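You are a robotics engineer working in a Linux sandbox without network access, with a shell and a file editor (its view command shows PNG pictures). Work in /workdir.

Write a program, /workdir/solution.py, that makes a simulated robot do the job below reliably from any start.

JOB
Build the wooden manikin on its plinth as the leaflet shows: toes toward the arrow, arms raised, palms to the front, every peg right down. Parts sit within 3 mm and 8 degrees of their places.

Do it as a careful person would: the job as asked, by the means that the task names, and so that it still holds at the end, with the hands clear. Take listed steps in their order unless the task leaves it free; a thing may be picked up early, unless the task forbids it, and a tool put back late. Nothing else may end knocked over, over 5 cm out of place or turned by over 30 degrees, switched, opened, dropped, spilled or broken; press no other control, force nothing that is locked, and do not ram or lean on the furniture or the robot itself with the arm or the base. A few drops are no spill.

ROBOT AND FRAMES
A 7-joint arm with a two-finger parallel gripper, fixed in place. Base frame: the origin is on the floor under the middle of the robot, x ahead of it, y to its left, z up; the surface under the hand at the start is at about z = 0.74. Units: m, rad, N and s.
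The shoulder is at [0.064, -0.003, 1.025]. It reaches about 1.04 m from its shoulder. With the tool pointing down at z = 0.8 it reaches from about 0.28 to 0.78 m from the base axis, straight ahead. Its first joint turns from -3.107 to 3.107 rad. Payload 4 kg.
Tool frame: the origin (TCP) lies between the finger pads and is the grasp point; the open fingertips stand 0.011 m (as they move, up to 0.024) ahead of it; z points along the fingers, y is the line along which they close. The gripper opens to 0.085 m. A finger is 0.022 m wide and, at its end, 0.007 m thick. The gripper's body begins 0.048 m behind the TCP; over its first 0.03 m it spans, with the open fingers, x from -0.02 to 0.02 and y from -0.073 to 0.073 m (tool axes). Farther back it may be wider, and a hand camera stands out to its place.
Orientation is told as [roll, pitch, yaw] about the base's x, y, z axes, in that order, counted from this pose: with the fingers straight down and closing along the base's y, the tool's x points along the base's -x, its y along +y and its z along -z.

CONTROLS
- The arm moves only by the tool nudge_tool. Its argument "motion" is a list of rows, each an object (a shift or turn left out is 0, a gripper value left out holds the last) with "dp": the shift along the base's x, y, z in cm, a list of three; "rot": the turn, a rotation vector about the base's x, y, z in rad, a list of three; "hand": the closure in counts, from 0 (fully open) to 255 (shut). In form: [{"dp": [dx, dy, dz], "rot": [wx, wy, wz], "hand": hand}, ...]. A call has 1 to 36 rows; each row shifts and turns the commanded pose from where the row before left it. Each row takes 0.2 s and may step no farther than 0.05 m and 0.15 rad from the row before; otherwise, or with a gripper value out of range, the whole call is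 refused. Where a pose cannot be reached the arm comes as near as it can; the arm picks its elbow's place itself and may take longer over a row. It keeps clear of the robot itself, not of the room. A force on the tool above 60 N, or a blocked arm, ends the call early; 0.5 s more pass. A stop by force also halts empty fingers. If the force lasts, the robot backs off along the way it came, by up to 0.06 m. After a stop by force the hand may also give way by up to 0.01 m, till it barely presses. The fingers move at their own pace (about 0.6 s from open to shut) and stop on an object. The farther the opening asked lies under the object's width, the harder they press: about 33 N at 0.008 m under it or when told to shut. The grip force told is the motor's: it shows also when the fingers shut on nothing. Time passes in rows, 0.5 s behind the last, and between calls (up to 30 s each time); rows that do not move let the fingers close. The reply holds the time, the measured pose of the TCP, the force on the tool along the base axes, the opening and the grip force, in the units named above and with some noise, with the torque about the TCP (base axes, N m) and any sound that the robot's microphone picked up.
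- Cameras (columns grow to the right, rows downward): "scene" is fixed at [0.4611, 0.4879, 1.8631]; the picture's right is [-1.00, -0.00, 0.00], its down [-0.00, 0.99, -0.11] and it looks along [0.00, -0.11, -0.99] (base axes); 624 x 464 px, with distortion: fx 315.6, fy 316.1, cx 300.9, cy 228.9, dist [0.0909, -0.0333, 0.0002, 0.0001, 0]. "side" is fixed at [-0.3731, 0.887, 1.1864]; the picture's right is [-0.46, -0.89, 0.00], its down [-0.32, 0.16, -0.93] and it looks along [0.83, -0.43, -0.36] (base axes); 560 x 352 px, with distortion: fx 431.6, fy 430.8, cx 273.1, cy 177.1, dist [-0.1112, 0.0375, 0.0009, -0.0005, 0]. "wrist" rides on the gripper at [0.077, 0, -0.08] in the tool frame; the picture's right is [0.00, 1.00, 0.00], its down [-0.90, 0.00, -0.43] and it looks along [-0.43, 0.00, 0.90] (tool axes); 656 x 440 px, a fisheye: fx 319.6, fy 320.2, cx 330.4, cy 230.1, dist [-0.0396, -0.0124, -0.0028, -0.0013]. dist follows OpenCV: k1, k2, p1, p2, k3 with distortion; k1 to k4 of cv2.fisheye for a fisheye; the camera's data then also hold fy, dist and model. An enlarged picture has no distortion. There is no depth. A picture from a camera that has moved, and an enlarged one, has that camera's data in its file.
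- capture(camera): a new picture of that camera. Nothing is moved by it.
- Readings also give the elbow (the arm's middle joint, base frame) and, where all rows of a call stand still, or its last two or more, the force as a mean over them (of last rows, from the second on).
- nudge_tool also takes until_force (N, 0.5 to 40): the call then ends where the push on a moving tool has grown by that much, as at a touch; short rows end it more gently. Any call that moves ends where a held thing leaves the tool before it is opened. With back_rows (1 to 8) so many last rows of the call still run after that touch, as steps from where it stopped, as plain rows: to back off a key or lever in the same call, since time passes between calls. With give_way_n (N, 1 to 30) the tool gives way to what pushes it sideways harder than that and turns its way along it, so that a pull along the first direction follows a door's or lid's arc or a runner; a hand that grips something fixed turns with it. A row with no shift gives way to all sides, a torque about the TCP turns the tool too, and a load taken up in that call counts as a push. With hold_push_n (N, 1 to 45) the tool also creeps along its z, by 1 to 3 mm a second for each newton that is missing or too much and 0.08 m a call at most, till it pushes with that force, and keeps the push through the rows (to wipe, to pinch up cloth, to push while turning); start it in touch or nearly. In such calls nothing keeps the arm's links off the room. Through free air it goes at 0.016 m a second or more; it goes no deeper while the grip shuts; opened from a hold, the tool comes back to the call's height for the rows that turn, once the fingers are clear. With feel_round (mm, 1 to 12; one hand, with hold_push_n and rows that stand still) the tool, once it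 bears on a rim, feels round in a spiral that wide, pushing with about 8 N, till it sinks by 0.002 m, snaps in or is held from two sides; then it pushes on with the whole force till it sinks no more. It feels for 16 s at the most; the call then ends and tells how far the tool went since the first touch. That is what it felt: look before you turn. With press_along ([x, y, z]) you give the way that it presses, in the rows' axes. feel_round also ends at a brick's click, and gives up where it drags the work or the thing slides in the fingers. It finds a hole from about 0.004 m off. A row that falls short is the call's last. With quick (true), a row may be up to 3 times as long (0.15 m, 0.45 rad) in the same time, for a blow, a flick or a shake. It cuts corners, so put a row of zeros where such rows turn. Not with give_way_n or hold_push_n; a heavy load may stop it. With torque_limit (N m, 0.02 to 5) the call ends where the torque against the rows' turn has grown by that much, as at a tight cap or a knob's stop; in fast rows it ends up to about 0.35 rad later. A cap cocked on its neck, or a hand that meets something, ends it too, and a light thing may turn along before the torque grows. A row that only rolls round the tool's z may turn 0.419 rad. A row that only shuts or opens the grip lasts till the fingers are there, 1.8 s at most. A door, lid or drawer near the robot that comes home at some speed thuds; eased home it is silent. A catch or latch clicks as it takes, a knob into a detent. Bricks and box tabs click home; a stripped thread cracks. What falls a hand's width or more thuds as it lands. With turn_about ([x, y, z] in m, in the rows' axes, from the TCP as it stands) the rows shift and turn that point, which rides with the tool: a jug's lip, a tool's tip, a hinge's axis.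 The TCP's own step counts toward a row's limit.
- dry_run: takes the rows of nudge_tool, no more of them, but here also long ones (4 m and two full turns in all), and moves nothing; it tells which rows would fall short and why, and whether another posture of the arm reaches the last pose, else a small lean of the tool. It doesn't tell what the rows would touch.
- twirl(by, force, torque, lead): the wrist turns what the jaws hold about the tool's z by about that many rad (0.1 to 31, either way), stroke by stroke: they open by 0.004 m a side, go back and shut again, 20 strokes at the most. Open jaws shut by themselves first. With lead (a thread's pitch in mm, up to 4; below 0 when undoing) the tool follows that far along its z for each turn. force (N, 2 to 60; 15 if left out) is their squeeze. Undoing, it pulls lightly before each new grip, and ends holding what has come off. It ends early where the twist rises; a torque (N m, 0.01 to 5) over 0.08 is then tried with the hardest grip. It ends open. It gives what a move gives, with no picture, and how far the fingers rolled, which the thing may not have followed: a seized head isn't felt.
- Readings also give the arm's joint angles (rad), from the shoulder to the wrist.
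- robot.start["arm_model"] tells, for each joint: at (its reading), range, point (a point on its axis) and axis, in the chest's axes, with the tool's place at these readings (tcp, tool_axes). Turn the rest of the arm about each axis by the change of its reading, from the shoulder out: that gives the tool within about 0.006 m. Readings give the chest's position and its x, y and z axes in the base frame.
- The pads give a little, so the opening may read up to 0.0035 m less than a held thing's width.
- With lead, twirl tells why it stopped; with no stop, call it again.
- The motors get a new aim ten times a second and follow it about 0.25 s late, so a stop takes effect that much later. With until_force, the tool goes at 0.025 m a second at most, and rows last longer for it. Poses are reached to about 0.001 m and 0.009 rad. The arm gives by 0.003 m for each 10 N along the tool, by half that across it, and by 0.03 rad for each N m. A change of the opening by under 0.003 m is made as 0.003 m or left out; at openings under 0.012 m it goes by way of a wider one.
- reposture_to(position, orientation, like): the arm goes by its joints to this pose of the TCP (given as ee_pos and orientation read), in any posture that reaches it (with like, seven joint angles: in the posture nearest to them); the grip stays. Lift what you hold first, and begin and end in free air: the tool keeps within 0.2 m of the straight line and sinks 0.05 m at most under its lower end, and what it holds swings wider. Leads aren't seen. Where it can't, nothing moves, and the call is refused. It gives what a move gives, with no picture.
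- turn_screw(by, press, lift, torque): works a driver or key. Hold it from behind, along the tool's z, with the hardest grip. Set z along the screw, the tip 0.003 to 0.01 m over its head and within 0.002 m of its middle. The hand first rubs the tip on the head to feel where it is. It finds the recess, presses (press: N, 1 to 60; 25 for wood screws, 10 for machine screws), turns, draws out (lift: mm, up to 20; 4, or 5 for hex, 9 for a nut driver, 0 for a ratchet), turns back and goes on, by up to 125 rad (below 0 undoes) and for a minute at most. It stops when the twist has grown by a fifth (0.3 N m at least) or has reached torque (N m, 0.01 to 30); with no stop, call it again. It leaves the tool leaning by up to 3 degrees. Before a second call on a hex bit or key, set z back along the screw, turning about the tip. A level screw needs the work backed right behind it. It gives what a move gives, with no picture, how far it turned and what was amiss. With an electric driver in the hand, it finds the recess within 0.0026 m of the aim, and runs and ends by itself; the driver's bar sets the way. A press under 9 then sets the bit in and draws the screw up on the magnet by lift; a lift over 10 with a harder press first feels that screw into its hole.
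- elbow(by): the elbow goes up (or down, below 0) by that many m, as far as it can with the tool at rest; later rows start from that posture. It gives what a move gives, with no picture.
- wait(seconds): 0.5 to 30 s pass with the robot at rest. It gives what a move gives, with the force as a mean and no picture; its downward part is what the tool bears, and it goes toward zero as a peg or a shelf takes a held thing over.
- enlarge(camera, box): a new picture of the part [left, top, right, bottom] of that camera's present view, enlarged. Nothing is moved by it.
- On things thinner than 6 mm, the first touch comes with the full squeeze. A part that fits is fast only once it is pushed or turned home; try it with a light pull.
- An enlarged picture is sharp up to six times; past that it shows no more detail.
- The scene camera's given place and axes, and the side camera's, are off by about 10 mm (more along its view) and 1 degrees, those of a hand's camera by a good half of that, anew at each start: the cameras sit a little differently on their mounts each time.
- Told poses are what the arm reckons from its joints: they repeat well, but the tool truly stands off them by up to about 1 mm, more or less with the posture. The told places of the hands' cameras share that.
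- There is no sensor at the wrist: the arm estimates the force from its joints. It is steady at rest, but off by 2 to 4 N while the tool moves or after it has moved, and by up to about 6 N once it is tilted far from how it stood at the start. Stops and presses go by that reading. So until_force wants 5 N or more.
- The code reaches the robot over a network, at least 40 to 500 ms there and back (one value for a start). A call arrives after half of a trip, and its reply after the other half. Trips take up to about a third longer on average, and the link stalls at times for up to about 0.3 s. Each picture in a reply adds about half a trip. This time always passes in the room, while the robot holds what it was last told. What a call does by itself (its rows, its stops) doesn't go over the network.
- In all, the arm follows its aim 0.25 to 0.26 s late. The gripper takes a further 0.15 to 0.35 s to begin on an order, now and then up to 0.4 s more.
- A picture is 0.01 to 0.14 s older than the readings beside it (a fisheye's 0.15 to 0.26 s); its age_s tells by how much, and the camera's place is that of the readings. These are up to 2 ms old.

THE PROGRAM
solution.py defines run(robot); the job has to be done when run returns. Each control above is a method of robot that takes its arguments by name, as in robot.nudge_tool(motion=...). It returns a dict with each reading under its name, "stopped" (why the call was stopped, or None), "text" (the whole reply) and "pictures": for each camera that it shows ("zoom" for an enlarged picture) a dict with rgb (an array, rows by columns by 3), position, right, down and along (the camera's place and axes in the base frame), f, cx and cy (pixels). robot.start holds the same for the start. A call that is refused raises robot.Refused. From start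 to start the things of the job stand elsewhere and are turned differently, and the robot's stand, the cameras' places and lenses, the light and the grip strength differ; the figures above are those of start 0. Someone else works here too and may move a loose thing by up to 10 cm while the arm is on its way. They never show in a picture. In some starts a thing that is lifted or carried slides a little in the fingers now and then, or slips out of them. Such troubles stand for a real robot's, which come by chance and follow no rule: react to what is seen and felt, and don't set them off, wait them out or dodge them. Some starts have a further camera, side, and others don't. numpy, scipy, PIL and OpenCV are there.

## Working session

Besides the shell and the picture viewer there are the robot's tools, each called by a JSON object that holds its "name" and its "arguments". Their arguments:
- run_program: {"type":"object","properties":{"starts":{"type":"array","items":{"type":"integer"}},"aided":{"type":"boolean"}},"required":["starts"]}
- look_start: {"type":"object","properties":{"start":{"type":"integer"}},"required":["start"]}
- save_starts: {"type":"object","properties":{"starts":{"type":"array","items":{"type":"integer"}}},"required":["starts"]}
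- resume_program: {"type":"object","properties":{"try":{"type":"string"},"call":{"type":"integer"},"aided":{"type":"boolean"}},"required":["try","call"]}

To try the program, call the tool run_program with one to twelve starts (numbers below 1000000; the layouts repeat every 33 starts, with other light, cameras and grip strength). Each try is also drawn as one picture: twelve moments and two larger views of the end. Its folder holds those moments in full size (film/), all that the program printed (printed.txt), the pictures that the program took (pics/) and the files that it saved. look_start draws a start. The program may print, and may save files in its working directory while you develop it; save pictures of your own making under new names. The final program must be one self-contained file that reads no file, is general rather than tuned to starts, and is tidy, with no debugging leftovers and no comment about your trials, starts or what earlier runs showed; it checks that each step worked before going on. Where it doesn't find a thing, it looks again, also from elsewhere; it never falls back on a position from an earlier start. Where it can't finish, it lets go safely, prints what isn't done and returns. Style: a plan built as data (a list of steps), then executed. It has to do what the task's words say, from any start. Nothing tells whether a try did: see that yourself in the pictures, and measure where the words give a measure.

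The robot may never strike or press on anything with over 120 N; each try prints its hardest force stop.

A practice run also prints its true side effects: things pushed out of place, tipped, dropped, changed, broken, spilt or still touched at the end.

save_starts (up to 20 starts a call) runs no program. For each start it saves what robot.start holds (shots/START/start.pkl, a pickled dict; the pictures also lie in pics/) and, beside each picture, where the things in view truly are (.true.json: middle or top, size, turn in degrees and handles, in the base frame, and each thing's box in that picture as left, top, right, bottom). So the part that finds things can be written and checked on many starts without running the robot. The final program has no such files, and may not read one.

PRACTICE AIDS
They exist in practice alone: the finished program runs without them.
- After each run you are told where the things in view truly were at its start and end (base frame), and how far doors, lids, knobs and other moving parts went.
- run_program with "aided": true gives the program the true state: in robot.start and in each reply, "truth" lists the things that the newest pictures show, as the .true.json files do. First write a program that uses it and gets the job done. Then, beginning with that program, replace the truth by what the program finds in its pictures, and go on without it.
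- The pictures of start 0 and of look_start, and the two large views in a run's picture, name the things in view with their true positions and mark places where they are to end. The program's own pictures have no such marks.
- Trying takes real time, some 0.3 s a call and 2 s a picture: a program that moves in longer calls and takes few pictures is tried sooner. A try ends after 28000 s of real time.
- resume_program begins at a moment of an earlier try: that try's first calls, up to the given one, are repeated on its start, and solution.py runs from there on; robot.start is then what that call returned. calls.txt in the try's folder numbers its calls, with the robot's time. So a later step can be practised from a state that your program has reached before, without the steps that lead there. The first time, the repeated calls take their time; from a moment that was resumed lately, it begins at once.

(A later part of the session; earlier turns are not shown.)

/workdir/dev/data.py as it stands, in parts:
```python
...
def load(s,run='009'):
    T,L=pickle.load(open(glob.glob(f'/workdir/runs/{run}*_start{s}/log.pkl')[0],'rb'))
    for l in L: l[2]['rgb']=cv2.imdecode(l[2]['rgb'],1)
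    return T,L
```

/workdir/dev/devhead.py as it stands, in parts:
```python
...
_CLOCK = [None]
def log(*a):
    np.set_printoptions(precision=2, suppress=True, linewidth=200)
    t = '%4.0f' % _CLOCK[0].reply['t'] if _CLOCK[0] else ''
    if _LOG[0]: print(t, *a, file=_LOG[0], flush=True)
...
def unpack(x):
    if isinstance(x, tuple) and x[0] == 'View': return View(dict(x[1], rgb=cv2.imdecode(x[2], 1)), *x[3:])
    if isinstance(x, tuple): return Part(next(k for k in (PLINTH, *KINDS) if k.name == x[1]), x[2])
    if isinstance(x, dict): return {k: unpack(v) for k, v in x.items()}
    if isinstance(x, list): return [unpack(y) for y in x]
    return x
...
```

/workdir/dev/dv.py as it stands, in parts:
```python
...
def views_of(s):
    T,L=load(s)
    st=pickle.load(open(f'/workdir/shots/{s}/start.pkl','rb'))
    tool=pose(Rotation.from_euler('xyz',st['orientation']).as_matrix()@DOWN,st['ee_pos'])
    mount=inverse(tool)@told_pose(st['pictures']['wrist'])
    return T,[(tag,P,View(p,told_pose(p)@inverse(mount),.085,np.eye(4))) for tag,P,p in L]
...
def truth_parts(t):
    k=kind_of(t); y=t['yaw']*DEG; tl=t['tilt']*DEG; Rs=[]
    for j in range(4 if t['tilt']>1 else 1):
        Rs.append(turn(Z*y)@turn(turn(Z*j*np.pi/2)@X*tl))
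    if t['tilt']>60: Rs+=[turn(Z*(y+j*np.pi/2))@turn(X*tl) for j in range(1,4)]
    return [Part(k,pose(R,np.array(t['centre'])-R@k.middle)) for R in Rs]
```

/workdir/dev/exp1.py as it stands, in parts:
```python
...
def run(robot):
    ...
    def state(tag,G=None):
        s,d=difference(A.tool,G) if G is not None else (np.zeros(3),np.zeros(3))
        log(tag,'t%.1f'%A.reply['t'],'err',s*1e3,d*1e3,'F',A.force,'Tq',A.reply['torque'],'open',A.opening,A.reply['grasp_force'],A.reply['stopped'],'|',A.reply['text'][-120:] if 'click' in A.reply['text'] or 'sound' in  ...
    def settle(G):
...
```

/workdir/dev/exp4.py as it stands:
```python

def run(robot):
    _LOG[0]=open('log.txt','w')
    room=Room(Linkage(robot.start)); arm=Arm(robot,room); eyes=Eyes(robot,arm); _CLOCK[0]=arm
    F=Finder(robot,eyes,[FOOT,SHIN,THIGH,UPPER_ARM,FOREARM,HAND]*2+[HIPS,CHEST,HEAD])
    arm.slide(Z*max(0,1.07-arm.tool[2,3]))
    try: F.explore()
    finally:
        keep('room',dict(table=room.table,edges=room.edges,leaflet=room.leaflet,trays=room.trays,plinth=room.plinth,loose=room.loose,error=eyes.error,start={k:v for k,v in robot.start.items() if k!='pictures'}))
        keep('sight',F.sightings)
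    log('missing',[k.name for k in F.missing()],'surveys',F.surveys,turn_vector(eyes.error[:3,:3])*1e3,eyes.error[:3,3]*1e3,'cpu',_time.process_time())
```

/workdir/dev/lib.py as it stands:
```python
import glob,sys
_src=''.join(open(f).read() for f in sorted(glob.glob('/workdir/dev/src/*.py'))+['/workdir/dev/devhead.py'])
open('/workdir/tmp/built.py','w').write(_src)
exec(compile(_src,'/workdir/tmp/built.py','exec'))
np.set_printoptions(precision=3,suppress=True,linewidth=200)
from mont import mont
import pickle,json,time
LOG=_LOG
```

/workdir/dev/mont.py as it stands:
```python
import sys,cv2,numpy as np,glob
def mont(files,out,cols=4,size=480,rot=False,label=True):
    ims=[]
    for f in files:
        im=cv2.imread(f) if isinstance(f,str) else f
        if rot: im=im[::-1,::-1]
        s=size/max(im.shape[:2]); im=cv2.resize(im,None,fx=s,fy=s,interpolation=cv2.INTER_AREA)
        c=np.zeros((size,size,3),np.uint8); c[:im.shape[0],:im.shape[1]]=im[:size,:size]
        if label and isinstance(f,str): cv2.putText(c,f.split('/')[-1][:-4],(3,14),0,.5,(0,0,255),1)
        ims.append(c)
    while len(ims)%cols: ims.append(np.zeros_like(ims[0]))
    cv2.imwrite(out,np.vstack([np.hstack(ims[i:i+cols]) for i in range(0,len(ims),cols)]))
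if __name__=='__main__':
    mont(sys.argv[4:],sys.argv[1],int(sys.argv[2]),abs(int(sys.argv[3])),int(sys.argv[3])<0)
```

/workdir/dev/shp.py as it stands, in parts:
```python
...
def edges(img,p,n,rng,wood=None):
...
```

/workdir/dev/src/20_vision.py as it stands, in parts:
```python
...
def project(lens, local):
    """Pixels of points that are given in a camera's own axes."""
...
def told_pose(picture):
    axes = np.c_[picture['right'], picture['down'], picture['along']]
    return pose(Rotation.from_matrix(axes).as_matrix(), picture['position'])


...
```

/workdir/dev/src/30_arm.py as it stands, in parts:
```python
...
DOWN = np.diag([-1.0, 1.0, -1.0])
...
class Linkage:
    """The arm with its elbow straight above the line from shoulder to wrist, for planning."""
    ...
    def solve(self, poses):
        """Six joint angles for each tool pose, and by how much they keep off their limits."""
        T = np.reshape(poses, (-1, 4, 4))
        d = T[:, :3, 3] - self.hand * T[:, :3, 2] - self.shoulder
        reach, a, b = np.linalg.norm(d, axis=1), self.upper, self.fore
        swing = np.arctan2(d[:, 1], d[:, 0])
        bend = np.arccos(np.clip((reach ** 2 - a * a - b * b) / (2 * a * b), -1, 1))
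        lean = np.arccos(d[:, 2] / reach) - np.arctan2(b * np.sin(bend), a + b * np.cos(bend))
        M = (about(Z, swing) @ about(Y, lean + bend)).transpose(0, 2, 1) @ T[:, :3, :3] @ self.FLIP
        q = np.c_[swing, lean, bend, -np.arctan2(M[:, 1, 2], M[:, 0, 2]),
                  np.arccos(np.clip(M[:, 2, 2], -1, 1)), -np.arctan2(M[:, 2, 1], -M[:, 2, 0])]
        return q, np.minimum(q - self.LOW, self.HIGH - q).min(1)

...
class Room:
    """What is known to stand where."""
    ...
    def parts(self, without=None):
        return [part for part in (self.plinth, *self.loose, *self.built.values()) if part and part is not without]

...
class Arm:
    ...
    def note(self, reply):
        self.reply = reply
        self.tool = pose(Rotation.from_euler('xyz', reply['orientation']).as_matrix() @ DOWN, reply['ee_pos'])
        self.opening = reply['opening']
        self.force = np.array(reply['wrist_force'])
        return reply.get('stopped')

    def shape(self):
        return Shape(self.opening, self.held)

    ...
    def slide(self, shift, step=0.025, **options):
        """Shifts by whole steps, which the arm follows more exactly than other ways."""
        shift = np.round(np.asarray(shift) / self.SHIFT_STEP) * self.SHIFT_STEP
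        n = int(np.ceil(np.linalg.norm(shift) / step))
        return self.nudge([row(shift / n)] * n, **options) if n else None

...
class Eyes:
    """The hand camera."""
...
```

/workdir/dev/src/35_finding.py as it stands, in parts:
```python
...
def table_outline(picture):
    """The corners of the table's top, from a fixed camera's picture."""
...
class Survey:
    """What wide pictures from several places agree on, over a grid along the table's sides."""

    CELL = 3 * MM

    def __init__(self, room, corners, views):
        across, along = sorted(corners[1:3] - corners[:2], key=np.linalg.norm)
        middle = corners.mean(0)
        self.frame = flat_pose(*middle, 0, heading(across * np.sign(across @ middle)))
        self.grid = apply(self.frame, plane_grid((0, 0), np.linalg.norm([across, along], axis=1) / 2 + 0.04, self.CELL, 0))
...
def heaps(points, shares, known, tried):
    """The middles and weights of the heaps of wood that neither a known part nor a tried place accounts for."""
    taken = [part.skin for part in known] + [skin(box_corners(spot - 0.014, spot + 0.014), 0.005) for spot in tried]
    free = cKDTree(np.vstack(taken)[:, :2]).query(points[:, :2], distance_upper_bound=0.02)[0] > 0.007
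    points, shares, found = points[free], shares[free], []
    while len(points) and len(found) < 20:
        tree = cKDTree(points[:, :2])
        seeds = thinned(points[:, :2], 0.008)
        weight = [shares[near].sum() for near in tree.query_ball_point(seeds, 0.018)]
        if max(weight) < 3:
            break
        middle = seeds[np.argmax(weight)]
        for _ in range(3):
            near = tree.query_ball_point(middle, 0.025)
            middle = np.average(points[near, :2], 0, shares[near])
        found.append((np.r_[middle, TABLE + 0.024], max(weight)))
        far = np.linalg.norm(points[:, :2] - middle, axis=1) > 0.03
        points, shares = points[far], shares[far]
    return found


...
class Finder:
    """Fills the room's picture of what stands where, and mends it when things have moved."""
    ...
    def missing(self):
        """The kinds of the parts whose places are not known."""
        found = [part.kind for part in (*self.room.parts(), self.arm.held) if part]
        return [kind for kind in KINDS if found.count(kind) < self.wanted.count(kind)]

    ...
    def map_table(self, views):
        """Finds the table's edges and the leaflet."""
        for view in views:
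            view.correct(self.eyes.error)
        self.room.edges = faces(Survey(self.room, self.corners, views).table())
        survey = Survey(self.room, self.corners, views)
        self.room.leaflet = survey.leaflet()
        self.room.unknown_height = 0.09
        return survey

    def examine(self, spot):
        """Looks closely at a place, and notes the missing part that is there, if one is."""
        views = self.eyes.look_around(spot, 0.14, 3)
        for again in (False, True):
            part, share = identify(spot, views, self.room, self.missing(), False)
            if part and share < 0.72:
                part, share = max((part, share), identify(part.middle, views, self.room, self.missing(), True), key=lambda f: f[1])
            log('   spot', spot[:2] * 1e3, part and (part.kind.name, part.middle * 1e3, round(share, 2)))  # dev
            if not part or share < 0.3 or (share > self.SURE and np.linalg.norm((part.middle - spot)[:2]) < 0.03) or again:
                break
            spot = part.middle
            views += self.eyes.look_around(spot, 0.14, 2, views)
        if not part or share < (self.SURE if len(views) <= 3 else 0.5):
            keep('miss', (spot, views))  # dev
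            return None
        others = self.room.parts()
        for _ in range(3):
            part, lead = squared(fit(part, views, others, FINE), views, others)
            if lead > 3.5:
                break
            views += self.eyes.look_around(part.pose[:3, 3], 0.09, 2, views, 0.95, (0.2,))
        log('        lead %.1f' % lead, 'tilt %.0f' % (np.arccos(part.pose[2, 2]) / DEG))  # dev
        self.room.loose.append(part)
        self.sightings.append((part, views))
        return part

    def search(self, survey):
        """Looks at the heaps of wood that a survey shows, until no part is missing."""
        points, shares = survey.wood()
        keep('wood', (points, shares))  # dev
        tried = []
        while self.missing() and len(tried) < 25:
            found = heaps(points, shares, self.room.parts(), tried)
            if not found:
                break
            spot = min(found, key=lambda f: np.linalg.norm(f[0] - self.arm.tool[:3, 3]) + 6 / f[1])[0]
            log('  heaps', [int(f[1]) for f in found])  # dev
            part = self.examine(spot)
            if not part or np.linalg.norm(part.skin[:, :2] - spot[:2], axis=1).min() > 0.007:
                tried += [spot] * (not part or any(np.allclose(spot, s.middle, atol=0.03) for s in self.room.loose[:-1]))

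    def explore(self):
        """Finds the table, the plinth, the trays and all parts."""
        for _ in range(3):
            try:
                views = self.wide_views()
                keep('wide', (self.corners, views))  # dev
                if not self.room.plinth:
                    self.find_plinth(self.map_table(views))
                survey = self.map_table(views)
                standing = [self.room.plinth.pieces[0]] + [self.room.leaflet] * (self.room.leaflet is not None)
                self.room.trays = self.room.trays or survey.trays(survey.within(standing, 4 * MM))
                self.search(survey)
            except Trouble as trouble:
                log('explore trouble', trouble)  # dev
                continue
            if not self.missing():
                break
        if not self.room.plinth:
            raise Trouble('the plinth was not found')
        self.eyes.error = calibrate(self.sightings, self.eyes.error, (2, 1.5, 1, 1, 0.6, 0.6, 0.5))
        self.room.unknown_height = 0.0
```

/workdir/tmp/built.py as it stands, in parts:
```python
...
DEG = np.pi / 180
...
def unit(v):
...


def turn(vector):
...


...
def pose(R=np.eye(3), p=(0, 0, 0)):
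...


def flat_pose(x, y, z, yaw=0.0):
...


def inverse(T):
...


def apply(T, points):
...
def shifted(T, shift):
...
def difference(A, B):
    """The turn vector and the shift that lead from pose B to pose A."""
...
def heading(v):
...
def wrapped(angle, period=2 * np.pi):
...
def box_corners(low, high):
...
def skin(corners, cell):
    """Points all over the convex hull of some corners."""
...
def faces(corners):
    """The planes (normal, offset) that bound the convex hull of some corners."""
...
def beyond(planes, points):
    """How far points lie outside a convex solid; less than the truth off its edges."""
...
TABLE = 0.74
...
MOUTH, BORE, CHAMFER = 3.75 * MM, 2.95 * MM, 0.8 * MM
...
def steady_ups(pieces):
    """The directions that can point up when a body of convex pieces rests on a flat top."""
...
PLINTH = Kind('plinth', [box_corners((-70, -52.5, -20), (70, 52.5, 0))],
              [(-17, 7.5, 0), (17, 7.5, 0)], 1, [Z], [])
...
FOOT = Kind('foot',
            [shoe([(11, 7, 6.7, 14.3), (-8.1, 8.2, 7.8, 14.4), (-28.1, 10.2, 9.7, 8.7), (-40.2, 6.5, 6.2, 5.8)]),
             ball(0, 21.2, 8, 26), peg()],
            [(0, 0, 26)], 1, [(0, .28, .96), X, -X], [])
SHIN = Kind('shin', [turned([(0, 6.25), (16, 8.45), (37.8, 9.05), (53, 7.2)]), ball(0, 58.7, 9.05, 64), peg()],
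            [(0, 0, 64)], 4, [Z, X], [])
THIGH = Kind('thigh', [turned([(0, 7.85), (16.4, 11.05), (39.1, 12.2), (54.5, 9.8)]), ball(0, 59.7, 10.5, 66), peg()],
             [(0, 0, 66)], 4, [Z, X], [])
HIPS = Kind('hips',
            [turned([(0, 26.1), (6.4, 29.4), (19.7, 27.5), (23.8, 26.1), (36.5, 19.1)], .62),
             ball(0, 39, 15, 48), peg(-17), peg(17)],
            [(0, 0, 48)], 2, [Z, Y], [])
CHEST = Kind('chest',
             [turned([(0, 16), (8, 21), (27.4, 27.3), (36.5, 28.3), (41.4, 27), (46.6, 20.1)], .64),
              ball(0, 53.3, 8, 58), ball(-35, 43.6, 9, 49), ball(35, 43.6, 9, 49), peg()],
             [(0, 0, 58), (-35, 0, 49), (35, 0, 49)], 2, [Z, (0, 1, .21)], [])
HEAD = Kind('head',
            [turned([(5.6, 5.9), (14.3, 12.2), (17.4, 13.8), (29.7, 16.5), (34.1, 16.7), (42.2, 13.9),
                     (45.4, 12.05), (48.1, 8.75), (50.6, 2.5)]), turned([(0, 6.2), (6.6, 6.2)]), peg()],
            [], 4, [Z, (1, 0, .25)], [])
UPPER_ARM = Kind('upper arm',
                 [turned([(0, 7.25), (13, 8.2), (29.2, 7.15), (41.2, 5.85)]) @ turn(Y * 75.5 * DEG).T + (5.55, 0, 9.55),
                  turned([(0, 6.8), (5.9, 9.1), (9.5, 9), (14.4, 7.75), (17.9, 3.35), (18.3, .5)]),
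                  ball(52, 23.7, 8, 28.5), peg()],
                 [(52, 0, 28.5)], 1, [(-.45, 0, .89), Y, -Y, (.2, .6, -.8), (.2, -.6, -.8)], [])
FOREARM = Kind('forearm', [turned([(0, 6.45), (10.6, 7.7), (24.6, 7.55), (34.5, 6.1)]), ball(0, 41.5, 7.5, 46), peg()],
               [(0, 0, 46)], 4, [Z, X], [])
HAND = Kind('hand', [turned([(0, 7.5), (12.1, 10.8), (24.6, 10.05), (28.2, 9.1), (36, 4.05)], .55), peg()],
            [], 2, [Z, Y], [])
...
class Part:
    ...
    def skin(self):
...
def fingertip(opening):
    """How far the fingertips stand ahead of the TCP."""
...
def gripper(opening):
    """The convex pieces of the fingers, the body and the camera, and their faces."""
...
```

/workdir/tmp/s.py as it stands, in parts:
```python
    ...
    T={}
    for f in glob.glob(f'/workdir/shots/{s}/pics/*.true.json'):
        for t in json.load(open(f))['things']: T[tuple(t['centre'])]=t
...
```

```bash
cd /workdir/dev; sed -i 's/self.room.edges = faces(Survey(self.room, self.corners, views).table())/self.room.edges = ConvexHull(Survey(self.room, self.corners, views).table()).equations/' src/35_finding.py
cat > mock.py <<'EOF'
from dv import *
import glob,os
def room_file(s):
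    f=sorted(glob.glob(f'/workdir/rooms/{s}.pkl')); return unpack(pickle.load(open(f[-1],'rb'))) if f else None
class Mock:
    class Refused(Exception): pass
    def __init__(self,s,seed=0):
        self.start=st=pickle.load(open(f'/workdir/shots/{s}/start.pkl','rb')); self.rng=np.random.default_rng(seed)
        self.tool=pose(Rotation.from_euler('xyz',st['orientation']).as_matrix()@DOWN,st['ee_pos']); self.aim=self.tool.copy()
        self.lens={k:v for k,v in st['pictures']['wrist'].items() if k!='rgb'}; self.mount=inverse(self.tool)@told_pose(self.lens)
        self.E=pose(turn(self.rng.normal(0,.005,3)),self.rng.normal(0,.003,3)); self.K=Linkage(st)
        self.opening=.085; self.t=0; self.held=None; self.roll=st['joint angles'][6]; self.events=[]; self.calls=0; self.pics=0; self.hook=None
        R=room_file(s); self.boxes=[]
        if R:
            dz=R['table']-TABLE; self.parts=[Part(p.kind,shifted(p.pose,-Z*dz)) for p in [R['plinth']]+R['loose']]; self.edges=R['edges']; self.leaflet=R['leaflet']
            for t in R['trays']:
                c,(w,h),a=cv2.minAreaRect(t[:,:2].astype(np.float32)); self.boxes.append(apply(flat_pose(*c,TABLE,a*DEG),box_corners((-w/2+.004,-h/2+.004,0),(w/2-.004,h/2-.004,.017))))
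        else:
            seen={}
            for f in glob.glob(f'/workdir/shots/{s}/pics/*.true.json'):
                d=json.load(open(f))
                for t in (d if isinstance(d,list) else d['things']): seen[(t['name'],tuple(t['centre']))]=t
            self.parts=sorted([min(truth_parts(t),key=lambda p:abs(p.skin[:,2].min()-TABLE)) for t in seen.values()],key=lambda p:p.kind is not PLINTH)
            self.edges=ConvexHull(table_outline(st['pictures']['scene'])).equations; self.leaflet=None
        if self.leaflet is not None: self.boxes.append(self.leaflet)
        self.clouds=[skin(b,.004) for b in self.boxes]
        u=np.dstack(np.meshgrid(np.arange(656),np.arange(440))).astype(float); xy=(u-(self.lens['cx'],self.lens['cy']))/(self.lens['f'],self.lens['fy']); r=np.linalg.norm(xy,axis=2,keepdims=True)+1e-9
        A=np.linspace(0,1.3,500); a=np.interp(r,A*np.polyval([*self.lens['dist'][::-1],1],A**2),A); self.rays=np.dstack([xy/r*np.sin(a),np.cos(a)])
    def reply(self,stopped=None,force=(0,0,0)):
        self.calls+=1; q=self.K.solve(self.tool)[0][0]; self.roll+=wrapped(q[5]-self.roll)
        if self.hook: self.hook(self)
        return {'t':self.t,'ee_pos':self.tool[:3,3].tolist(),'orientation':Rotation.from_matrix(self.tool[:3,:3]@DOWN).as_euler('xyz').tolist(),'opening':self.opening,'wrist_force':list(force),'torque':[0,0,0],'grasp_force':33. if self.held else 0.,
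                'joint angles':[-q[0],q[1],0,q[2],q[3],q[4],self.roll],'stopped':stopped,'text':''}
    def event(self,*a):
        if not self.events or self.events[-1][1:3]!=a[:2]: self.events.append((round(self.t),)+a); log('   MOCK',*a)
    def seat(self,p):
        best=(None,None)
        for o in self.parts:
            if o is p: continue
            for sk in o.kind.sockets:
                root=apply(p.pose,X*.017*(p.kind is HIPS)); d=root-apply(o.pose,sk)
                if np.abs(d[:2]).max()<.005 and -.004<d[2]<.011 and p.pose[2,2]>.95: best=(o,d)
        return best
    def check(self):
        pieces,planes=gripper(self.opening); back=inverse(self.tool)
        if min(apply(self.tool,c)[:,2].min() for c in pieces)<TABLE-.0003: self.event('HIT','table')
        for name,pts in [(p.kind.name,p.skin) for p in self.parts if not self.held or p is not self.held[0]]+[('box',c) for c in self.clouds]:
            l=apply(back,pts); l=l[(np.abs(l[:,:2]).max(1)<.11)&(l[:,2]<.03)]
            if len(l):
                g=min(beyond(pl,l).min() for pl in planes)
                if g<-.0004: self.event('HIT',name,round(g*1e3,1))
            if self.held:
                p=self.held[0]; l=apply(inverse(p.pose),pts); l=l[np.linalg.norm(l-p.kind.middle,axis=1)<p.kind.radius]
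                if len(l) and self.seat(p)[0] is None and min(beyond(pl,l).min() for pl in p.kind.faces[:-1])<-.002: self.event('HELD HIT',name)
    def grip(self,w):
        if self.held and w>self.opening+.001:
            p=self.held[0]; self.held=None; o,d=self.seat(p)
            if o is not None and d[2]<.008:
                self.event('seated',p.kind.name,d*1e3); yaw=heading(p.pose[:3,0]); y0=heading(o.pose[:3,0]); p.pose=flat_pose(*(p.pose[:3,3]-d),yaw-wrapped(yaw-y0,np.pi/2))
            else:
                h=p.skin[:,2].min()-TABLE; self.event('put',p.kind.name,round(h*1e3,1),round(min(np.arccos(min(1,u@p.pose[2,:3])) for u in steady_ups(p.kind.pieces))/DEG))
                if not .012<h<.02: p.pose=shifted(p.pose,-Z*h)
        if self.held: return
        if w<self.opening:
            for p in self.parts[1:]:
                l=apply(inverse(self.tool),p.skin); tip=fingertip(max(w,.015)); l=l[(abs(l[:,0])<.011)&(l[:,2]<tip)&(l[:,2]>tip-.0375)&(abs(l[:,1])<self.opening/2+.002)]
                if len(l) and np.ptp(l[:,1])>w:
                    c=(l[:,1].max()+l[:,1].min())/2; p.pose=shifted(p.pose,-c*self.tool[:3,1]); w=np.ptp(l[:,1])-.0004
                    self.held=(p,inverse(self.tool)@p.pose); self.event('gripped',p.kind.name,round(c*1e3,1))
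        self.opening=w; self.check()
    def nudge_tool(self,motion,until_force=None,**k):
        assert 1<=len(motion)<=36
        for r in motion:
            dp=np.array(r.get('dp',[0,0,0]))/100; w=np.array(r.get('rot',[0,0,0.]))
            if np.linalg.norm(dp)>.05 or np.linalg.norm(w)>.15: raise self.Refused(str(r))
        for r in motion:
            dp=np.array(r.get('dp',[0,0,0]))/100; w=np.array(r.get('rot',[0,0,0.])); self.t+=max(.2,np.linalg.norm(dp)/.025*bool(until_force))
            n=int(np.linalg.norm(dp)/(.001 if until_force and self.held else .02))+1
            for _ in range(n):
                self.aim=pose(turn(w/n)@self.aim[:3,:3],self.aim[:3,3]+dp/n); s,d=difference(self.aim,self.tool); old=self.tool
                self.tool=pose(turn(np.round(s/(.5*DEG))*.5*DEG)@self.tool[:3,:3],self.tool[:3,3]+np.round(d,3))
                if self.K.solve(self.tool)[1][0]<-.15: self.event('IK','limit')
                if self.held:
                    p=self.held[0]; p.pose=self.tool@self.held[1]; o,e=self.seat(p)
                    if d[2]<0 and ((o is not None and (e[2]<-.0005 or (np.abs(e[:2]).max()>.0011 and e[2]<.01))) or p.skin[:,2].min()<TABLE-.0005):
                        self.tool=old; self.aim=old.copy(); p.pose=old@self.held[1]; self.t+=1
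                        if o is not None and e[2]>0: self.event('RIM',p.kind.name,e*1e3)
                        return self.reply('force',(0,0,until_force or 60))
                if dp.any() or w.any(): self.check()
            if 'hand' in r: self.grip(.085*(1-r['hand']/255)); self.t+=.6
        self.t+=.7
        return self.reply()
    def wait(self,seconds): self.t+=seconds; return self.reply()
    def elbow(self,by): return self.reply()
    def render(self,lens,rays):
        C=self.tool@self.E@self.mount; eye=C[:3,3]; D=rays@C[:3,:3].T; self.pics+=1
        depth=np.where(D[...,2]<-1e-3,(TABLE-eye[2])/np.minimum(D[...,2],-1e-3),9); P=eye+D*depth[...,None]
        im=np.where(((P[...,:2]@self.edges[:,:2].T+self.edges[:,2]).max(-1)<0)[...,None],(60,140,140),(130,100,70)).astype(np.float32)
        things=[(apply(p.pose,c),p.pose,f,(150,90,60) if p.kind is PLINTH else (215,180,130) if i==0 else (180,130,80),p) for p in self.parts for i,(c,f) in enumerate(zip(p.kind.pieces,p.kind.faces))]
        things+=[(b,np.eye(4),faces(b),(230,230,225) if b is self.leaflet else (100,100,108),None) for b in self.boxes]
        things+=[(apply(self.tool,c),self.tool,f,(40,40,42),None) for c,f in list(zip(*gripper(self.opening)))[:6]]
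        for c,T,f,col,p in things:
            l=apply(inverse(C),c if p is not None and p.kind is not PLINTH else skin(c,.03))
            if l[:,2].max()<.01: continue
            u=project(lens,l); a=np.maximum(np.floor(u.min(0))-2,0).astype(int); b=np.minimum(np.ceil(u.max(0))+3,im.shape[1::-1]).astype(int)
            if (b<=a).any(): continue
            sl=np.s_[a[1]:b[1],a[0]:b[0]]; d=(D[sl]@T[:3,:3]).astype(np.float32); e=apply(inverse(T),eye); s0=(f[:,:3]@e+f[:,3]).astype(np.float32); front=s0>0
            if not front.any(): continue
            rf=d@f[front,:3].T.astype(np.float32); tf=np.where(rf<0,-s0[front]/np.minimum(rf,-1e-9),9); k=tf.argmax(-1); t=tf.max(-1)
            hit=(t<depth[sl])&((d@(f[~front,:3].T/-s0[~front]).astype(np.float32)).max(-1)*t<1)
            n=f[front,:3][k]@T[:3,:3].T; shade=(.72+.3*(n@unit((.4,.3,.85))))[...,None]*col
            if p is not None:
                L=e+d*t[...,None]
                for sk in p.kind.sockets:
                    m=np.abs(L-sk)[...,:2].max(-1); top=abs(L[...,2]-sk[2])<2e-4; shade[top&(m<MOUTH)]*=.7; shade[top&(m<BORE)]*=.4
                if p.kind is PLINTH: shade[(L[...,2]>-1e-4)&(L[...,1]<-.038)&(abs(L[...,0])<L[...,1]+.05)]=235
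            im[sl][hit]=shade[hit]; depth[sl][hit]=t[hit]
        im=cv2.GaussianBlur(im,(0,0),.8)+self.rng.normal(0,2,im.shape[:2])[...,None]
        C=self.tool@self.mount
        return dict(lens,rgb=im.clip(0,255).astype(np.uint8),position=C[:3,3],right=C[:3,0],down=C[:3,1],along=C[:3,2])
    def capture(self,camera): return {'pictures':{'wrist':self.render(self.lens,self.rays)}}
    def enlarge(self,camera,box):
        assert 0<=box[0]<box[2]<=656 and 0<=box[1]<box[3]<=440,box
        r=self.rays[[box[1],box[3]-1],[box[0],box[2]-1]]; r=r[:,:2]/r[:,2:]; N=440; f=N/np.ptp(r,axis=0).max(); c=N/2-f*r.mean(0)
        u=np.dstack(np.meshgrid(np.arange(N),np.arange(N)))
        return {'pictures':{'zoom':self.render({'f':f,'cx':c[0],'cy':c[1]},unit(np.dstack([(u-c)/f,np.ones((N,N))])))}}
EOF
mkdir -p /workdir/rooms; cat > /workdir/tmp/u.py <<'EOF'
import os; os.environ['OMP_NUM_THREADS']=os.environ['OPENBLAS_NUM_THREADS']='1'
import sys; sys.path.insert(0,'/workdir/dev')
from mock import *
import lib
LOG[0]=sys.stdout
robot=Mock(int(sys.argv[1]))
room=Room(Linkage(robot.start)); arm=Arm(robot,room); eyes=Eyes(robot,arm); lib._CLOCK[0]=arm
F=Finder(robot,eyes,[FOOT,SHIN,THIGH,UPPER_ARM,FOREARM,HAND]*2+[HIPS,CHEST,HEAD])
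arm.slide(Z*max(0,1.07-arm.tool[2,3])); F.explore()
print(F.missing(),robot.pics,time.process_time(),(inverse(robot.E)@eyes.error)[:3]*1e3)
EOF
cd /workdir; timeout 550 python3 tmp/u.py 0 2>&1 | cut -c1-140 | grep -v heaps | tail -50
```

```text
  64 plinth [456.99 452.01 759.99] support 0.76 [ 0.78 -0.62  3.13] [ 0.31 -1.57  1.06]
  64 arrow -0.00975626 1.2776606
  75    spot [228.82 427.77] ('foot', array([228.01, 432.  , 753.98]), np.float64(0.98))
  75         lead inf tilt 16
  86    spot [326.29 405.12] ('thigh', array([322.  , 414.98, 752.  ]), np.float64(0.98))
  86         lead 6.0 tilt 87
  97    spot [419.94 315.15] ('head', array([418.99, 315.02, 770.98]), np.float64(0.94))
 107         lead 8.6 tilt 0
 118    spot [384.42 534.78] ('foot', array([386.  , 534.01, 753.98]), np.float64(0.98))
 118         lead inf tilt 16
 130    spot [209.2  629.85] ('thigh', array([204.  , 641.99, 751.99]), np.float64(0.97))
 130         lead 6.0 tilt 87
 140    spot [274.27 636.96] ('shin', array([274.01, 637.  , 783.99]), np.float64(0.94))
 154         lead 10.7 tilt 0
 168    spot [235.32 685.74] ('shin', array([235.  , 683.01, 784.  ]), np.float64(0.94))
 168         lead 5.8 tilt 0
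 180    spot [242.1  836.39] ('hips', array([241.99, 835.  , 772.01]), np.float64(0.98))
 180         lead inf tilt 9
 190    spot [247.97 866.43] None
 202    spot [237.13 803.34] None
 215    spot [621.64 539.68] ('chest', array([619.  , 538.  , 775.01]), np.float64(0.99))
 215         lead inf tilt 0
 227    spot [585.43 429.16] ('forearm', array([585.01, 428.99, 768.99]), np.float64(0.93))
 227         lead 5.2 tilt 0
 239    spot [579.55 298.59] ('upper arm', array([572.01, 305.  , 765.98]), np.float64(0.98))
 239         lead inf tilt 1
 250    spot [596.13 207.99] ('forearm', array([596.01, 208.  , 769.01]), np.float64(0.97))
 250         lead 7.3 tilt 0
 261    spot [775.83 173.2 ] ('upper arm', array([779.  , 181.  , 746.98]), np.float64(0.98))
 261         lead inf tilt 27
 271    spot [757.53 179.52] None
 284    spot [555.84 104.21] ('hand', array([556.  , 104.01, 764.  ]), np.float64(0.97))
 284         lead inf tilt 0
 298    spot [368.09 267.07] ('hand', array([368.  , 266.99, 763.97]), np.float64(0.97))
 298         lead inf tilt 0
[] 74 30.3057271 [[1000.     -0.02   -0.      0.02]
 [   0.02 1000.     -0.03    0.  ]
 [   0.      0.03 1000.     -0.07]]
```

```bash
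cd /workdir/dev; python3 - <<'EOF'
s=open('src/35_finding.py').read()
a=s.index("            part = self.examine(spot)\n"); b=s.index("    def explore(")
s=s[:a]+'''            if not self.examine(spot):
                tried.append(spot)

'''+s[b:]
s=s.replace("[0] > 0.007","[0] > 0.01")
s=s.replace("log('  heaps', [int(f[1]) for f in found])  # dev","log('  heap', [int(f[1]) for f in found if f[0] is spot])  # dev")
s=s.replace("part and (part.kind.name, part.middle * 1e3, round(share, 2)))","*((part.kind.name, part.middle * 1e3, '%.2f' % share) if part else ()))")
open('src/35_finding.py','w').write(s)
EOF
cd /workdir; cat dev/src/*.py dev/devhead.py dev/exp4.py > solution.py; python3 -c "import solution"
```

```text
(no output)
```

{"name": "run_program", "arguments": {"starts": [0,1,14,22,30], "aided": true}}

```text
start 0: the program crashed; ended at 110 s after 65 calls; force stops 0; side effects: none; picture: runs/014_start0/film.png
truly, at the start (base frame, m): weighted plinth middle [0.457, 0.452, 0.75], turned -40.0 degrees; manikin hips middle [0.242, 0.835, 0.772], turned 136.0 degrees; manikin chest middle [0.619, 0.538, 0.775], turned 175.0 degrees; manikin head middle [0.419, 0.315, 0.771], turned -123.0 degrees; manikin foot middle [0.228, 0.432, 0.754], turned -166.0 degrees; manikin shin middle [0.235, 0.683, 0.784], turned -49.0 degrees; manikin thigh middle [0.204, 0.642, 0.752], turned 27.0 degrees; manikin upper arm middle [0.572, 0.305, 0.766], turned 135.0 degrees; manikin forearm middle [0.585, 0.429, 0.769], turned 122.0 degrees; manikin hand middle [0.556, 0.104, 0.764], turned -5.0 degrees; manikin foot middle [0.386, 0.534, 0.754], turned 27.0 degrees; manikin shin middle [0.274, 0.637, 0.784], turned -49.0 degrees; manikin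 thigh middle [0.322, 0.415, 0.752], turned 36.0 degrees; manikin upper arm middle [0.779, 0.181, 0.747], turned 103.0 degrees; manikin forearm middle [0.596, 0.208, 0.769], turned 89.0 degrees; manikin hand middle [0.368, 0.267, 0.764], turned 165.0 degrees
truly, at the end (base frame, m): weighted plinth middle [0.457, 0.452, 0.75], turned -40.0 degrees; manikin hips middle [0.242, 0.835, 0.772], turned 136.0 degrees; manikin chest middle [0.619, 0.538, 0.775], turned 175.0 degrees; manikin head middle [0.419, 0.315, 0.771], turned -123.0 degrees; manikin foot middle [0.228, 0.432, 0.754], turned -166.0 degrees; manikin shin middle [0.235, 0.683, 0.784], turned -49.0 degrees; manikin thigh middle [0.204, 0.642, 0.752], turned 27.0 degrees; manikin upper arm middle [0.572, 0.305, 0.766], turned 135.0 degrees; manikin forearm middle [0.585, 0.429, 0.769], turned 122.0 degrees; manikin hand middle [0.556, 0.104, 0.764], turned -5.0 degrees; manikin foot middle [0.386, 0.534, 0.754], turned 27.0 degrees; manikin shin middle [0.274, 0.637, 0.784], turned -49.0 degrees; manikin thigh middle [0.322, 0.415, 0.752], turned 36.0 degrees; manikin upper arm middle [0.779, 0.181, 0.747], turned 103.0 degrees; manikin forearm middle [0.596, 0.208, 0.769], turned 89.0 degrees; manikin hand middle [0.368, 0.267, 0.764], turned 165.0 degrees
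Traceback (most recent call last):
  File "solution.py", line 1270, in run
    try: F.explore()
         ~~~~~~~~~^^
  File "solution.py", line 1236, in explore
    raise Trouble('the plinth was not found')
<run_path>.Trouble: the plinth was not found

start 1: the program crashed; ended at 104 s after 67 calls; force stops 0; side effects: none; picture: runs/014_start1/film.png
truly, at the start (base frame, m): weighted plinth middle [0.396, 0.336, 0.75], turned -37.0 degrees; manikin hips middle [0.322, 0.448, 0.77], turned -110.0 degrees; manikin chest middle [0.646, 0.326, 0.766], turned -127.0 degrees; manikin head middle [0.338, 0.215, 0.771], turned -127.0 degrees; manikin foot middle [0.211, 0.753, 0.754], turned 35.0 degrees; manikin shin middle [0.076, 0.529, 0.784], turned -53.0 degrees; manikin thigh middle [0.046, 0.646, 0.752], turned 159.0 degrees; manikin upper arm middle [0.519, 0.2, 0.766], turned 141.0 degrees; manikin forearm middle [0.241, 0.332, 0.769], turned -123.0 degrees; manikin hand middle [0.36, 0.133, 0.764], turned 92.0 degrees; manikin foot middle [0.059, 0.712, 0.754], turned -83.0 degrees; manikin shin middle [0.113, 0.481, 0.784], turned -53.0 degrees; manikin thigh middle [0.471, 0.449, 0.752], turned 21.0 degrees; manikin upper arm middle [0.628, 0.11, 0.766], turned -39.0 degrees; manikin forearm middle [0.708, 0.406, 0.769], turned 3.0 degrees; manikin hand middle [0.548, 0.391, 0.764], turned 96.0 degrees
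truly, at the end (base frame, m): weighted plinth middle [0.396, 0.336, 0.75], turned -37.0 degrees; manikin hips middle [0.322, 0.448, 0.77], turned -110.0 degrees; manikin chest middle [0.646, 0.326, 0.766], turned -127.0 degrees; manikin head middle [0.338, 0.215, 0.771], turned -127.0 degrees; manikin foot middle [0.211, 0.753, 0.754], turned 35.0 degrees; manikin shin middle [0.076, 0.529, 0.784], turned -53.0 degrees; manikin thigh middle [0.046, 0.646, 0.752], turned 159.0 degrees; manikin upper arm middle [0.519, 0.2, 0.766], turned 141.0 degrees; manikin forearm middle [0.241, 0.332, 0.769], turned -123.0 degrees; manikin hand middle [0.36, 0.133, 0.764], turned 92.0 degrees; manikin foot middle [0.059, 0.712, 0.754], turned -83.0 degrees; manikin shin middle [0.113, 0.481, 0.784], turned -53.0 degrees; manikin thigh middle [0.471, 0.449, 0.752], turned 21.0 degrees; manikin upper arm middle [0.628, 0.11, 0.766], turned -39.0 degrees; manikin forearm middle [0.708, 0.406, 0.769], turned 3.0 degrees; manikin hand middle [0.548, 0.391, 0.764], turned 96.0 degrees
Traceback (most recent call last):
  File "solution.py", line 1270, in run
    try: F.explore()
         ~~~~~~~~~^^
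  File "solution.py", line 1236, in explore
    raise Trouble('the plinth was not found')
<run_path>.Trouble: the plinth was not found

start 14: the program ran to its end; ended at 662 s after 334 calls; force stops 0; side effects: none; picture: runs/014_start14/film.png
truly, at the start (base frame, m): weighted plinth middle [0.514, 0.404, 0.75], turned -121.0 degrees; manikin hips middle [0.203, 0.554, 0.77], turned 142.0 degrees; manikin chest middle [0.88, 0.14, 0.756], turned -140.0 degrees; manikin head middle [0.637, 0.129, 0.771], turned 114.0 degrees; manikin foot middle [0.291, 0.532, 0.754], turned -97.0 degrees; manikin shin middle [0.327, 0.657, 0.784], turned -43.0 degrees; manikin thigh middle [0.449, 0.484, 0.752], turned -9.0 degrees; manikin upper arm middle [0.599, 0.332, 0.754], turned -136.0 degrees; manikin forearm middle [0.501, 0.135, 0.769], turned 86.0 degrees; manikin hand middle [0.398, 0.427, 0.764], turned 56.0 degrees; manikin foot middle [0.173, 0.637, 0.754], turned -50.0 degrees; manikin shin middle [0.371, 0.616, 0.784], turned -43.0 degrees; manikin thigh middle [0.355, 0.369, 0.752], turned 71.0 degrees; manikin upper arm middle [0.737, 0.168, 0.766], turned -55.0 degrees; manikin forearm middle [0.625, 0.515, 0.769], turned 61.0 degrees; manikin hand middle [0.591, 0.082, 0.764], turned 1.0 degrees
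truly, at the end (base frame, m): weighted plinth middle [0.514, 0.404, 0.75], turned -121.0 degrees; manikin hips middle [0.203, 0.554, 0.77], turned 142.0 degrees; manikin chest middle [0.88, 0.14, 0.756], turned -140.0 degrees; manikin head middle [0.637, 0.129, 0.771], turned 114.0 degrees; manikin foot middle [0.291, 0.532, 0.754], turned -97.0 degrees; manikin shin middle [0.327, 0.657, 0.784], turned -43.0 degrees; manikin thigh middle [0.449, 0.484, 0.752], turned -9.0 degrees; manikin upper arm middle [0.599, 0.332, 0.754], turned -136.0 degrees; manikin forearm middle [0.501, 0.135, 0.769], turned 86.0 degrees; manikin hand middle [0.398, 0.427, 0.764], turned 56.0 degrees; manikin foot middle [0.173, 0.637, 0.754], turned -50.0 degrees; manikin shin middle [0.371, 0.616, 0.784], turned -43.0 degrees; manikin thigh middle [0.355, 0.369, 0.752], turned 71.0 degrees; manikin upper arm middle [0.737, 0.168, 0.766], turned -55.0 degrees; manikin forearm middle [0.625, 0.515, 0.769], turned 61.0 degrees; manikin hand middle [0.591, 0.082, 0.764], turned 1.0 degrees

start 22: the program ran to its end; ended at 170 s after 105 calls; force stops 0; side effects: none; picture: runs/014_start22/film.png
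truly, at the start (base frame, m): weighted plinth middle [0.431, 0.39, 0.75], turned -35.0 degrees; manikin hips middle [0.37, 0.514, 0.77], turned -146.0 degrees; manikin chest middle [0.392, 0.087, 0.775], turned -60.0 degrees; manikin head middle [0.474, 0.028, 0.771], turned -40.0 degrees; manikin foot middle [0.224, 0.737, 0.754], turned -13.0 degrees; manikin shin middle [0.162, 0.573, 0.784], turned -45.0 degrees; manikin thigh middle [0.1, 0.716, 0.752], turned 5.0 degrees; manikin upper arm middle [0.541, 0.238, 0.766], turned 131.0 degrees; manikin forearm middle [0.685, 0.3, 0.748], turned 41.0 degrees; manikin hand middle [0.229, 0.279, 0.764], turned -1.0 degrees; manikin foot middle [0.137, 0.493, 0.754], turned 103.0 degrees; manikin shin middle [0.205, 0.53, 0.784], turned -45.0 degrees; manikin thigh middle [0.27, 0.402, 0.752], turned 42.0 degrees; manikin upper arm middle [0.633, 0.131, 0.766], turned -49.0 degrees; manikin forearm middle [0.426, 0.54, 0.769], turned -169.0 degrees; manikin hand middle [0.339, 0.34, 0.764], turned 71.0 degrees
truly, at the end (base frame, m): weighted plinth middle [0.431, 0.39, 0.75], turned -35.0 degrees; manikin hips middle [0.37, 0.514, 0.77], turned -146.0 degrees; manikin chest middle [0.392, 0.087, 0.775], turned -60.0 degrees; manikin head middle [0.474, 0.028, 0.771], turned -40.0 degrees; manikin foot middle [0.224, 0.737, 0.754], turned -13.0 degrees; manikin shin middle [0.162, 0.573, 0.784], turned -45.0 degrees; manikin thigh middle [0.1, 0.716, 0.752], turned 5.0 degrees; manikin upper arm middle [0.541, 0.238, 0.766], turned 131.0 degrees; manikin forearm middle [0.685, 0.3, 0.748], turned 41.0 degrees; manikin hand middle [0.229, 0.279, 0.764], turned -1.0 degrees; manikin foot middle [0.137, 0.493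, 0.754], turned 103.0 degrees; manikin shin middle [0.205, 0.53, 0.784], turned -45.0 degrees; manikin thigh middle [0.27, 0.402, 0.752], turned 42.0 degrees; manikin upper arm middle [0.633, 0.131, 0.766], turned -49.0 degrees; manikin forearm middle [0.426, 0.54, 0.769], turned -169.0 degrees; manikin hand middle [0.339, 0.34, 0.764], turned 71.0 degrees

start 30: the program ran to its end; ended at 1410 s after 690 calls; force stops 0; side effects: none; picture: runs/014_start30/film.png
truly, at the start (base frame, m): weighted plinth middle [0.725, -0.016, 0.75], turned 4.0 degrees; manikin hips middle [0.715, -0.412, 0.77], turned 158.0 degrees; manikin chest middle [0.605, 0.195, 0.781], turned 90.0 degrees; manikin head middle [0.489, 0.421, 0.771], turned 99.0 degrees; manikin foot middle [0.702, -0.1, 0.749], turned -44.0 degrees; manikin shin middle [0.68, -0.29, 0.784], turned 90.0 degrees; manikin thigh middle [0.502, -0.069, 0.752], turned 80.0 degrees; manikin upper arm middle [0.68, 0.19, 0.766], turned -90.0 degrees; manikin forearm middle [0.48, 0.197, 0.769], turned 29.0 degrees; manikin hand middle [0.53, 0.097, 0.764], turned -50.0 degrees; manikin foot middle [0.58, -0.071, 0.754], turned -135.0 degrees; manikin shin middle [0.68, -0.23, 0.784], turned 90.0 degrees; manikin thigh middle [0.528, -0.366, 0.752], turned 155.0 degrees; manikin upper arm middle [0.68, 0.331, 0.766], turned 90.0 degrees; manikin forearm middle [0.752, 0.233, 0.748], turned 93.0 degrees; manikin hand middle [0.858, 0.175, 0.746], turned 156.0 degrees
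truly, at the end (base frame, m): weighted plinth middle [0.725, -0.016, 0.75], turned 4.0 degrees; manikin hips middle [0.715, -0.412, 0.77], turned 158.0 degrees; manikin chest middle [0.605, 0.195, 0.781], turned 90.0 degrees; manikin head middle [0.489, 0.421, 0.771], turned 99.0 degrees; manikin foot middle [0.702, -0.1, 0.749], turned -44.0 degrees; manikin shin middle [0.68, -0.29, 0.784], turned 90.0 degrees; manikin thigh middle [0.502, -0.069, 0.752], turned 80.0 degrees; manikin upper arm middle [0.68, 0.19, 0.766], turned -90.0 degrees; manikin forearm middle [0.48, 0.197, 0.769], turned 29.0 degrees; manikin hand middle [0.53, 0.097, 0.764], turned -50.0 degrees; manikin foot middle [0.58, -0.071, 0.754], turned -135.0 degrees; manikin shin middle [0.68, -0.23, 0.784], turned 90.0 degrees; manikin thigh middle [0.528, -0.366, 0.752], turned 155.0 degrees; manikin upper arm middle [0.68, 0.331, 0.766], turned 90.0 degrees; manikin forearm middle [0.752, 0.233, 0.748], turned 93.0 degrees; manikin hand middle [0.858, 0.175, 0.746], turned 156.0 degrees
```

```bash
cd /workdir; cat > dev/brief.py <<'EOF'
import sys,re,glob
for f in sorted(glob.glob(f'/workdir/runs/{sys.argv[1]}_start*/log.txt')):
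    o=[]
    for l in open(f):
        w=l.split()
        if w[1]=='heap': o.append('|'+w[2].strip('[]'))
        elif w[1]=='spot': m=re.search(r'\] ([a-z ]+) \[.*\] ([\d.]+)',l); o.append(m.group(1)[:3]+m.group(2)[1:] if m else '-')
        elif w[1]=='lead': o.append(('L'+w[2] if w[2]!='inf' else '')+('t'+w[4] if w[4]!='0' else ''))
        else: o.append('\n'+l.strip()[:130]+'\n')
    print(f.split('/')[-2],' '.join(o).replace('\n \n','\n'))
EOF
python3 dev/brief.py 014
```

```text
014_start0 
104 explore trouble the arm fell short
108 explore trouble the arm fell short
110 explore trouble the arm fell short

014_start1 
99 explore trouble the arm fell short
102 explore trouble the arm fell short
104 explore trouble the arm fell short

014_start14 
96 plinth [514.78 403.96 761.61] support 0.70 [-7.18 -0.32 -1.52] [  0.43  -3.88 -13.37]
96 arrow -0.041672677 1.0129986
 |672 hip.57 hip.55 t1 |203 foo.75 t15 |175 foo.67 t16 |129 shi.75 L7.1 |124 shi.73 L7.7t1 |246 thi.71 L6.3t87 |287 thi.63 L3.8t87 |140 upp.70 t143 |238 upp.71 t3 |208 hea.67 L3.6t1 |33 for.75 L7.8 |442 che.59 che.58 t79 |61 - |40 for.77 L8.3 |23 han.76  |8 - |8 - |10 
558 explore trouble the arm fell short
 |14 
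618 explore trouble the arm fell short
662 explore trouble the arm fell short
662 missing ['hand'] surveys 3 [-3.37  0.36 -6.26] [-0.62 -3.17 -9.16] cpu 118.352713361

014_start22 
98 plinth [430.29 390.7  760.47] support 0.89 [ 3.65  6.66 -1.34] [ 1.81 -3.99 -3.11]
98 arrow 0.0045352695 0.9912352
 |799 hip.79  |330 thi.90 L7.7t88 |68 han.80  |65 
166 explore trouble the arm fell short
169 explore trouble the arm fell short
170 explore trouble the arm fell short
170 missing ['foot', 'shin', 'thigh', 'chest', 'head', 'upper arm', 'forearm', 'hand'] surveys 3 [ 5.07  6.91 -1.13] [ 1.73 -3.62 

014_start30 
87 plinth [725.32 -14.97 760.09] support 0.85 [-6.91  4.13  8.15] [-0.6   1.73 10.48]
87 arrow 1.0277863 0.0267872
 |726 che.56 che.40 |424 che.15 |557 che.15 |359 hip.13 |156 che.22 |299 hea.58 hea.45 |320 che.15 |312 upp.69 t2 |242 che.15 |300 upp.53 upp.46 |98 upp.63 t3 |101 che.53 che.49 |66 han.36 for.59 L5.3 |77 che.55 che.57  |340 thi.87 L5.7t87 |222 foo.62 t17 |220 foo.77 t91 |193 shi.48 shi.49 |70 han.40 han.36 |225 shi.68 L7.6 |173 han.28 |269 thi.60 L4.9t86 |543 hip.73  |21 hea.32 han.31 |84 han.70 t92 |80 for.78 L5.1t90 |123 hea.12 |61 hea.13 |32 han.50 han.46 |26 hea.11 |37 - |32 - |20 hea.15 |28 - |16 - |15 hea.68 hea.43 |10 - |491 shi.13 |448 hea.12 |326 hea.11 |283 shi.13 |122 hea.18 |286 hea.61 L5.4t1 |106 shi.15 |102 shi.14 |49 shi.12 |37 han.47 han.67 t1 |80 
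1408 explore trouble the arm fell short
1410 explore trouble the arm fell short
1410 missing ['shin'] surveys 3 [-1.4   1.49  4.59] [-0.06  3.28 11.29] cpu 378.562271672
```

```bash
cd /workdir; ls runs/014_start22 | head -30 | tr '\n' ' '; tail -8 runs/014_start22/calls.txt | cut -c1-260; echo; tail -8 runs/014_start0/calls.txt | cut -c1-260; python3 dev/mont.py tmp/a.png 4 400 $(ls runs/014_start22/film/* | tail -4) $(ls runs/014_start0/film/* | tail -4)
```

```text
calls.txt film film.png k001_wide.pkl k002_plinth.pkl k003_wood.pkl k004_room.pkl k005_sight.pkl log.txt pics printed.txt solution.py 98 163.2 s wait
99 163.4 s enlarge
100 165.6 s nudge_tool
101 166.5 s elbow
102 167.7 s nudge_tool
103 168.6 s elbow
104 169.5 s nudge_tool
105 170.4 s elbow

58 99.6 s wait
59 99.8 s enlarge
60 102.8 s nudge_tool
61 104.2 s elbow
62 106.7 s nudge_tool
63 107.7 s elbow
64 108.7 s nudge_tool
65 109.7 s elbow
```

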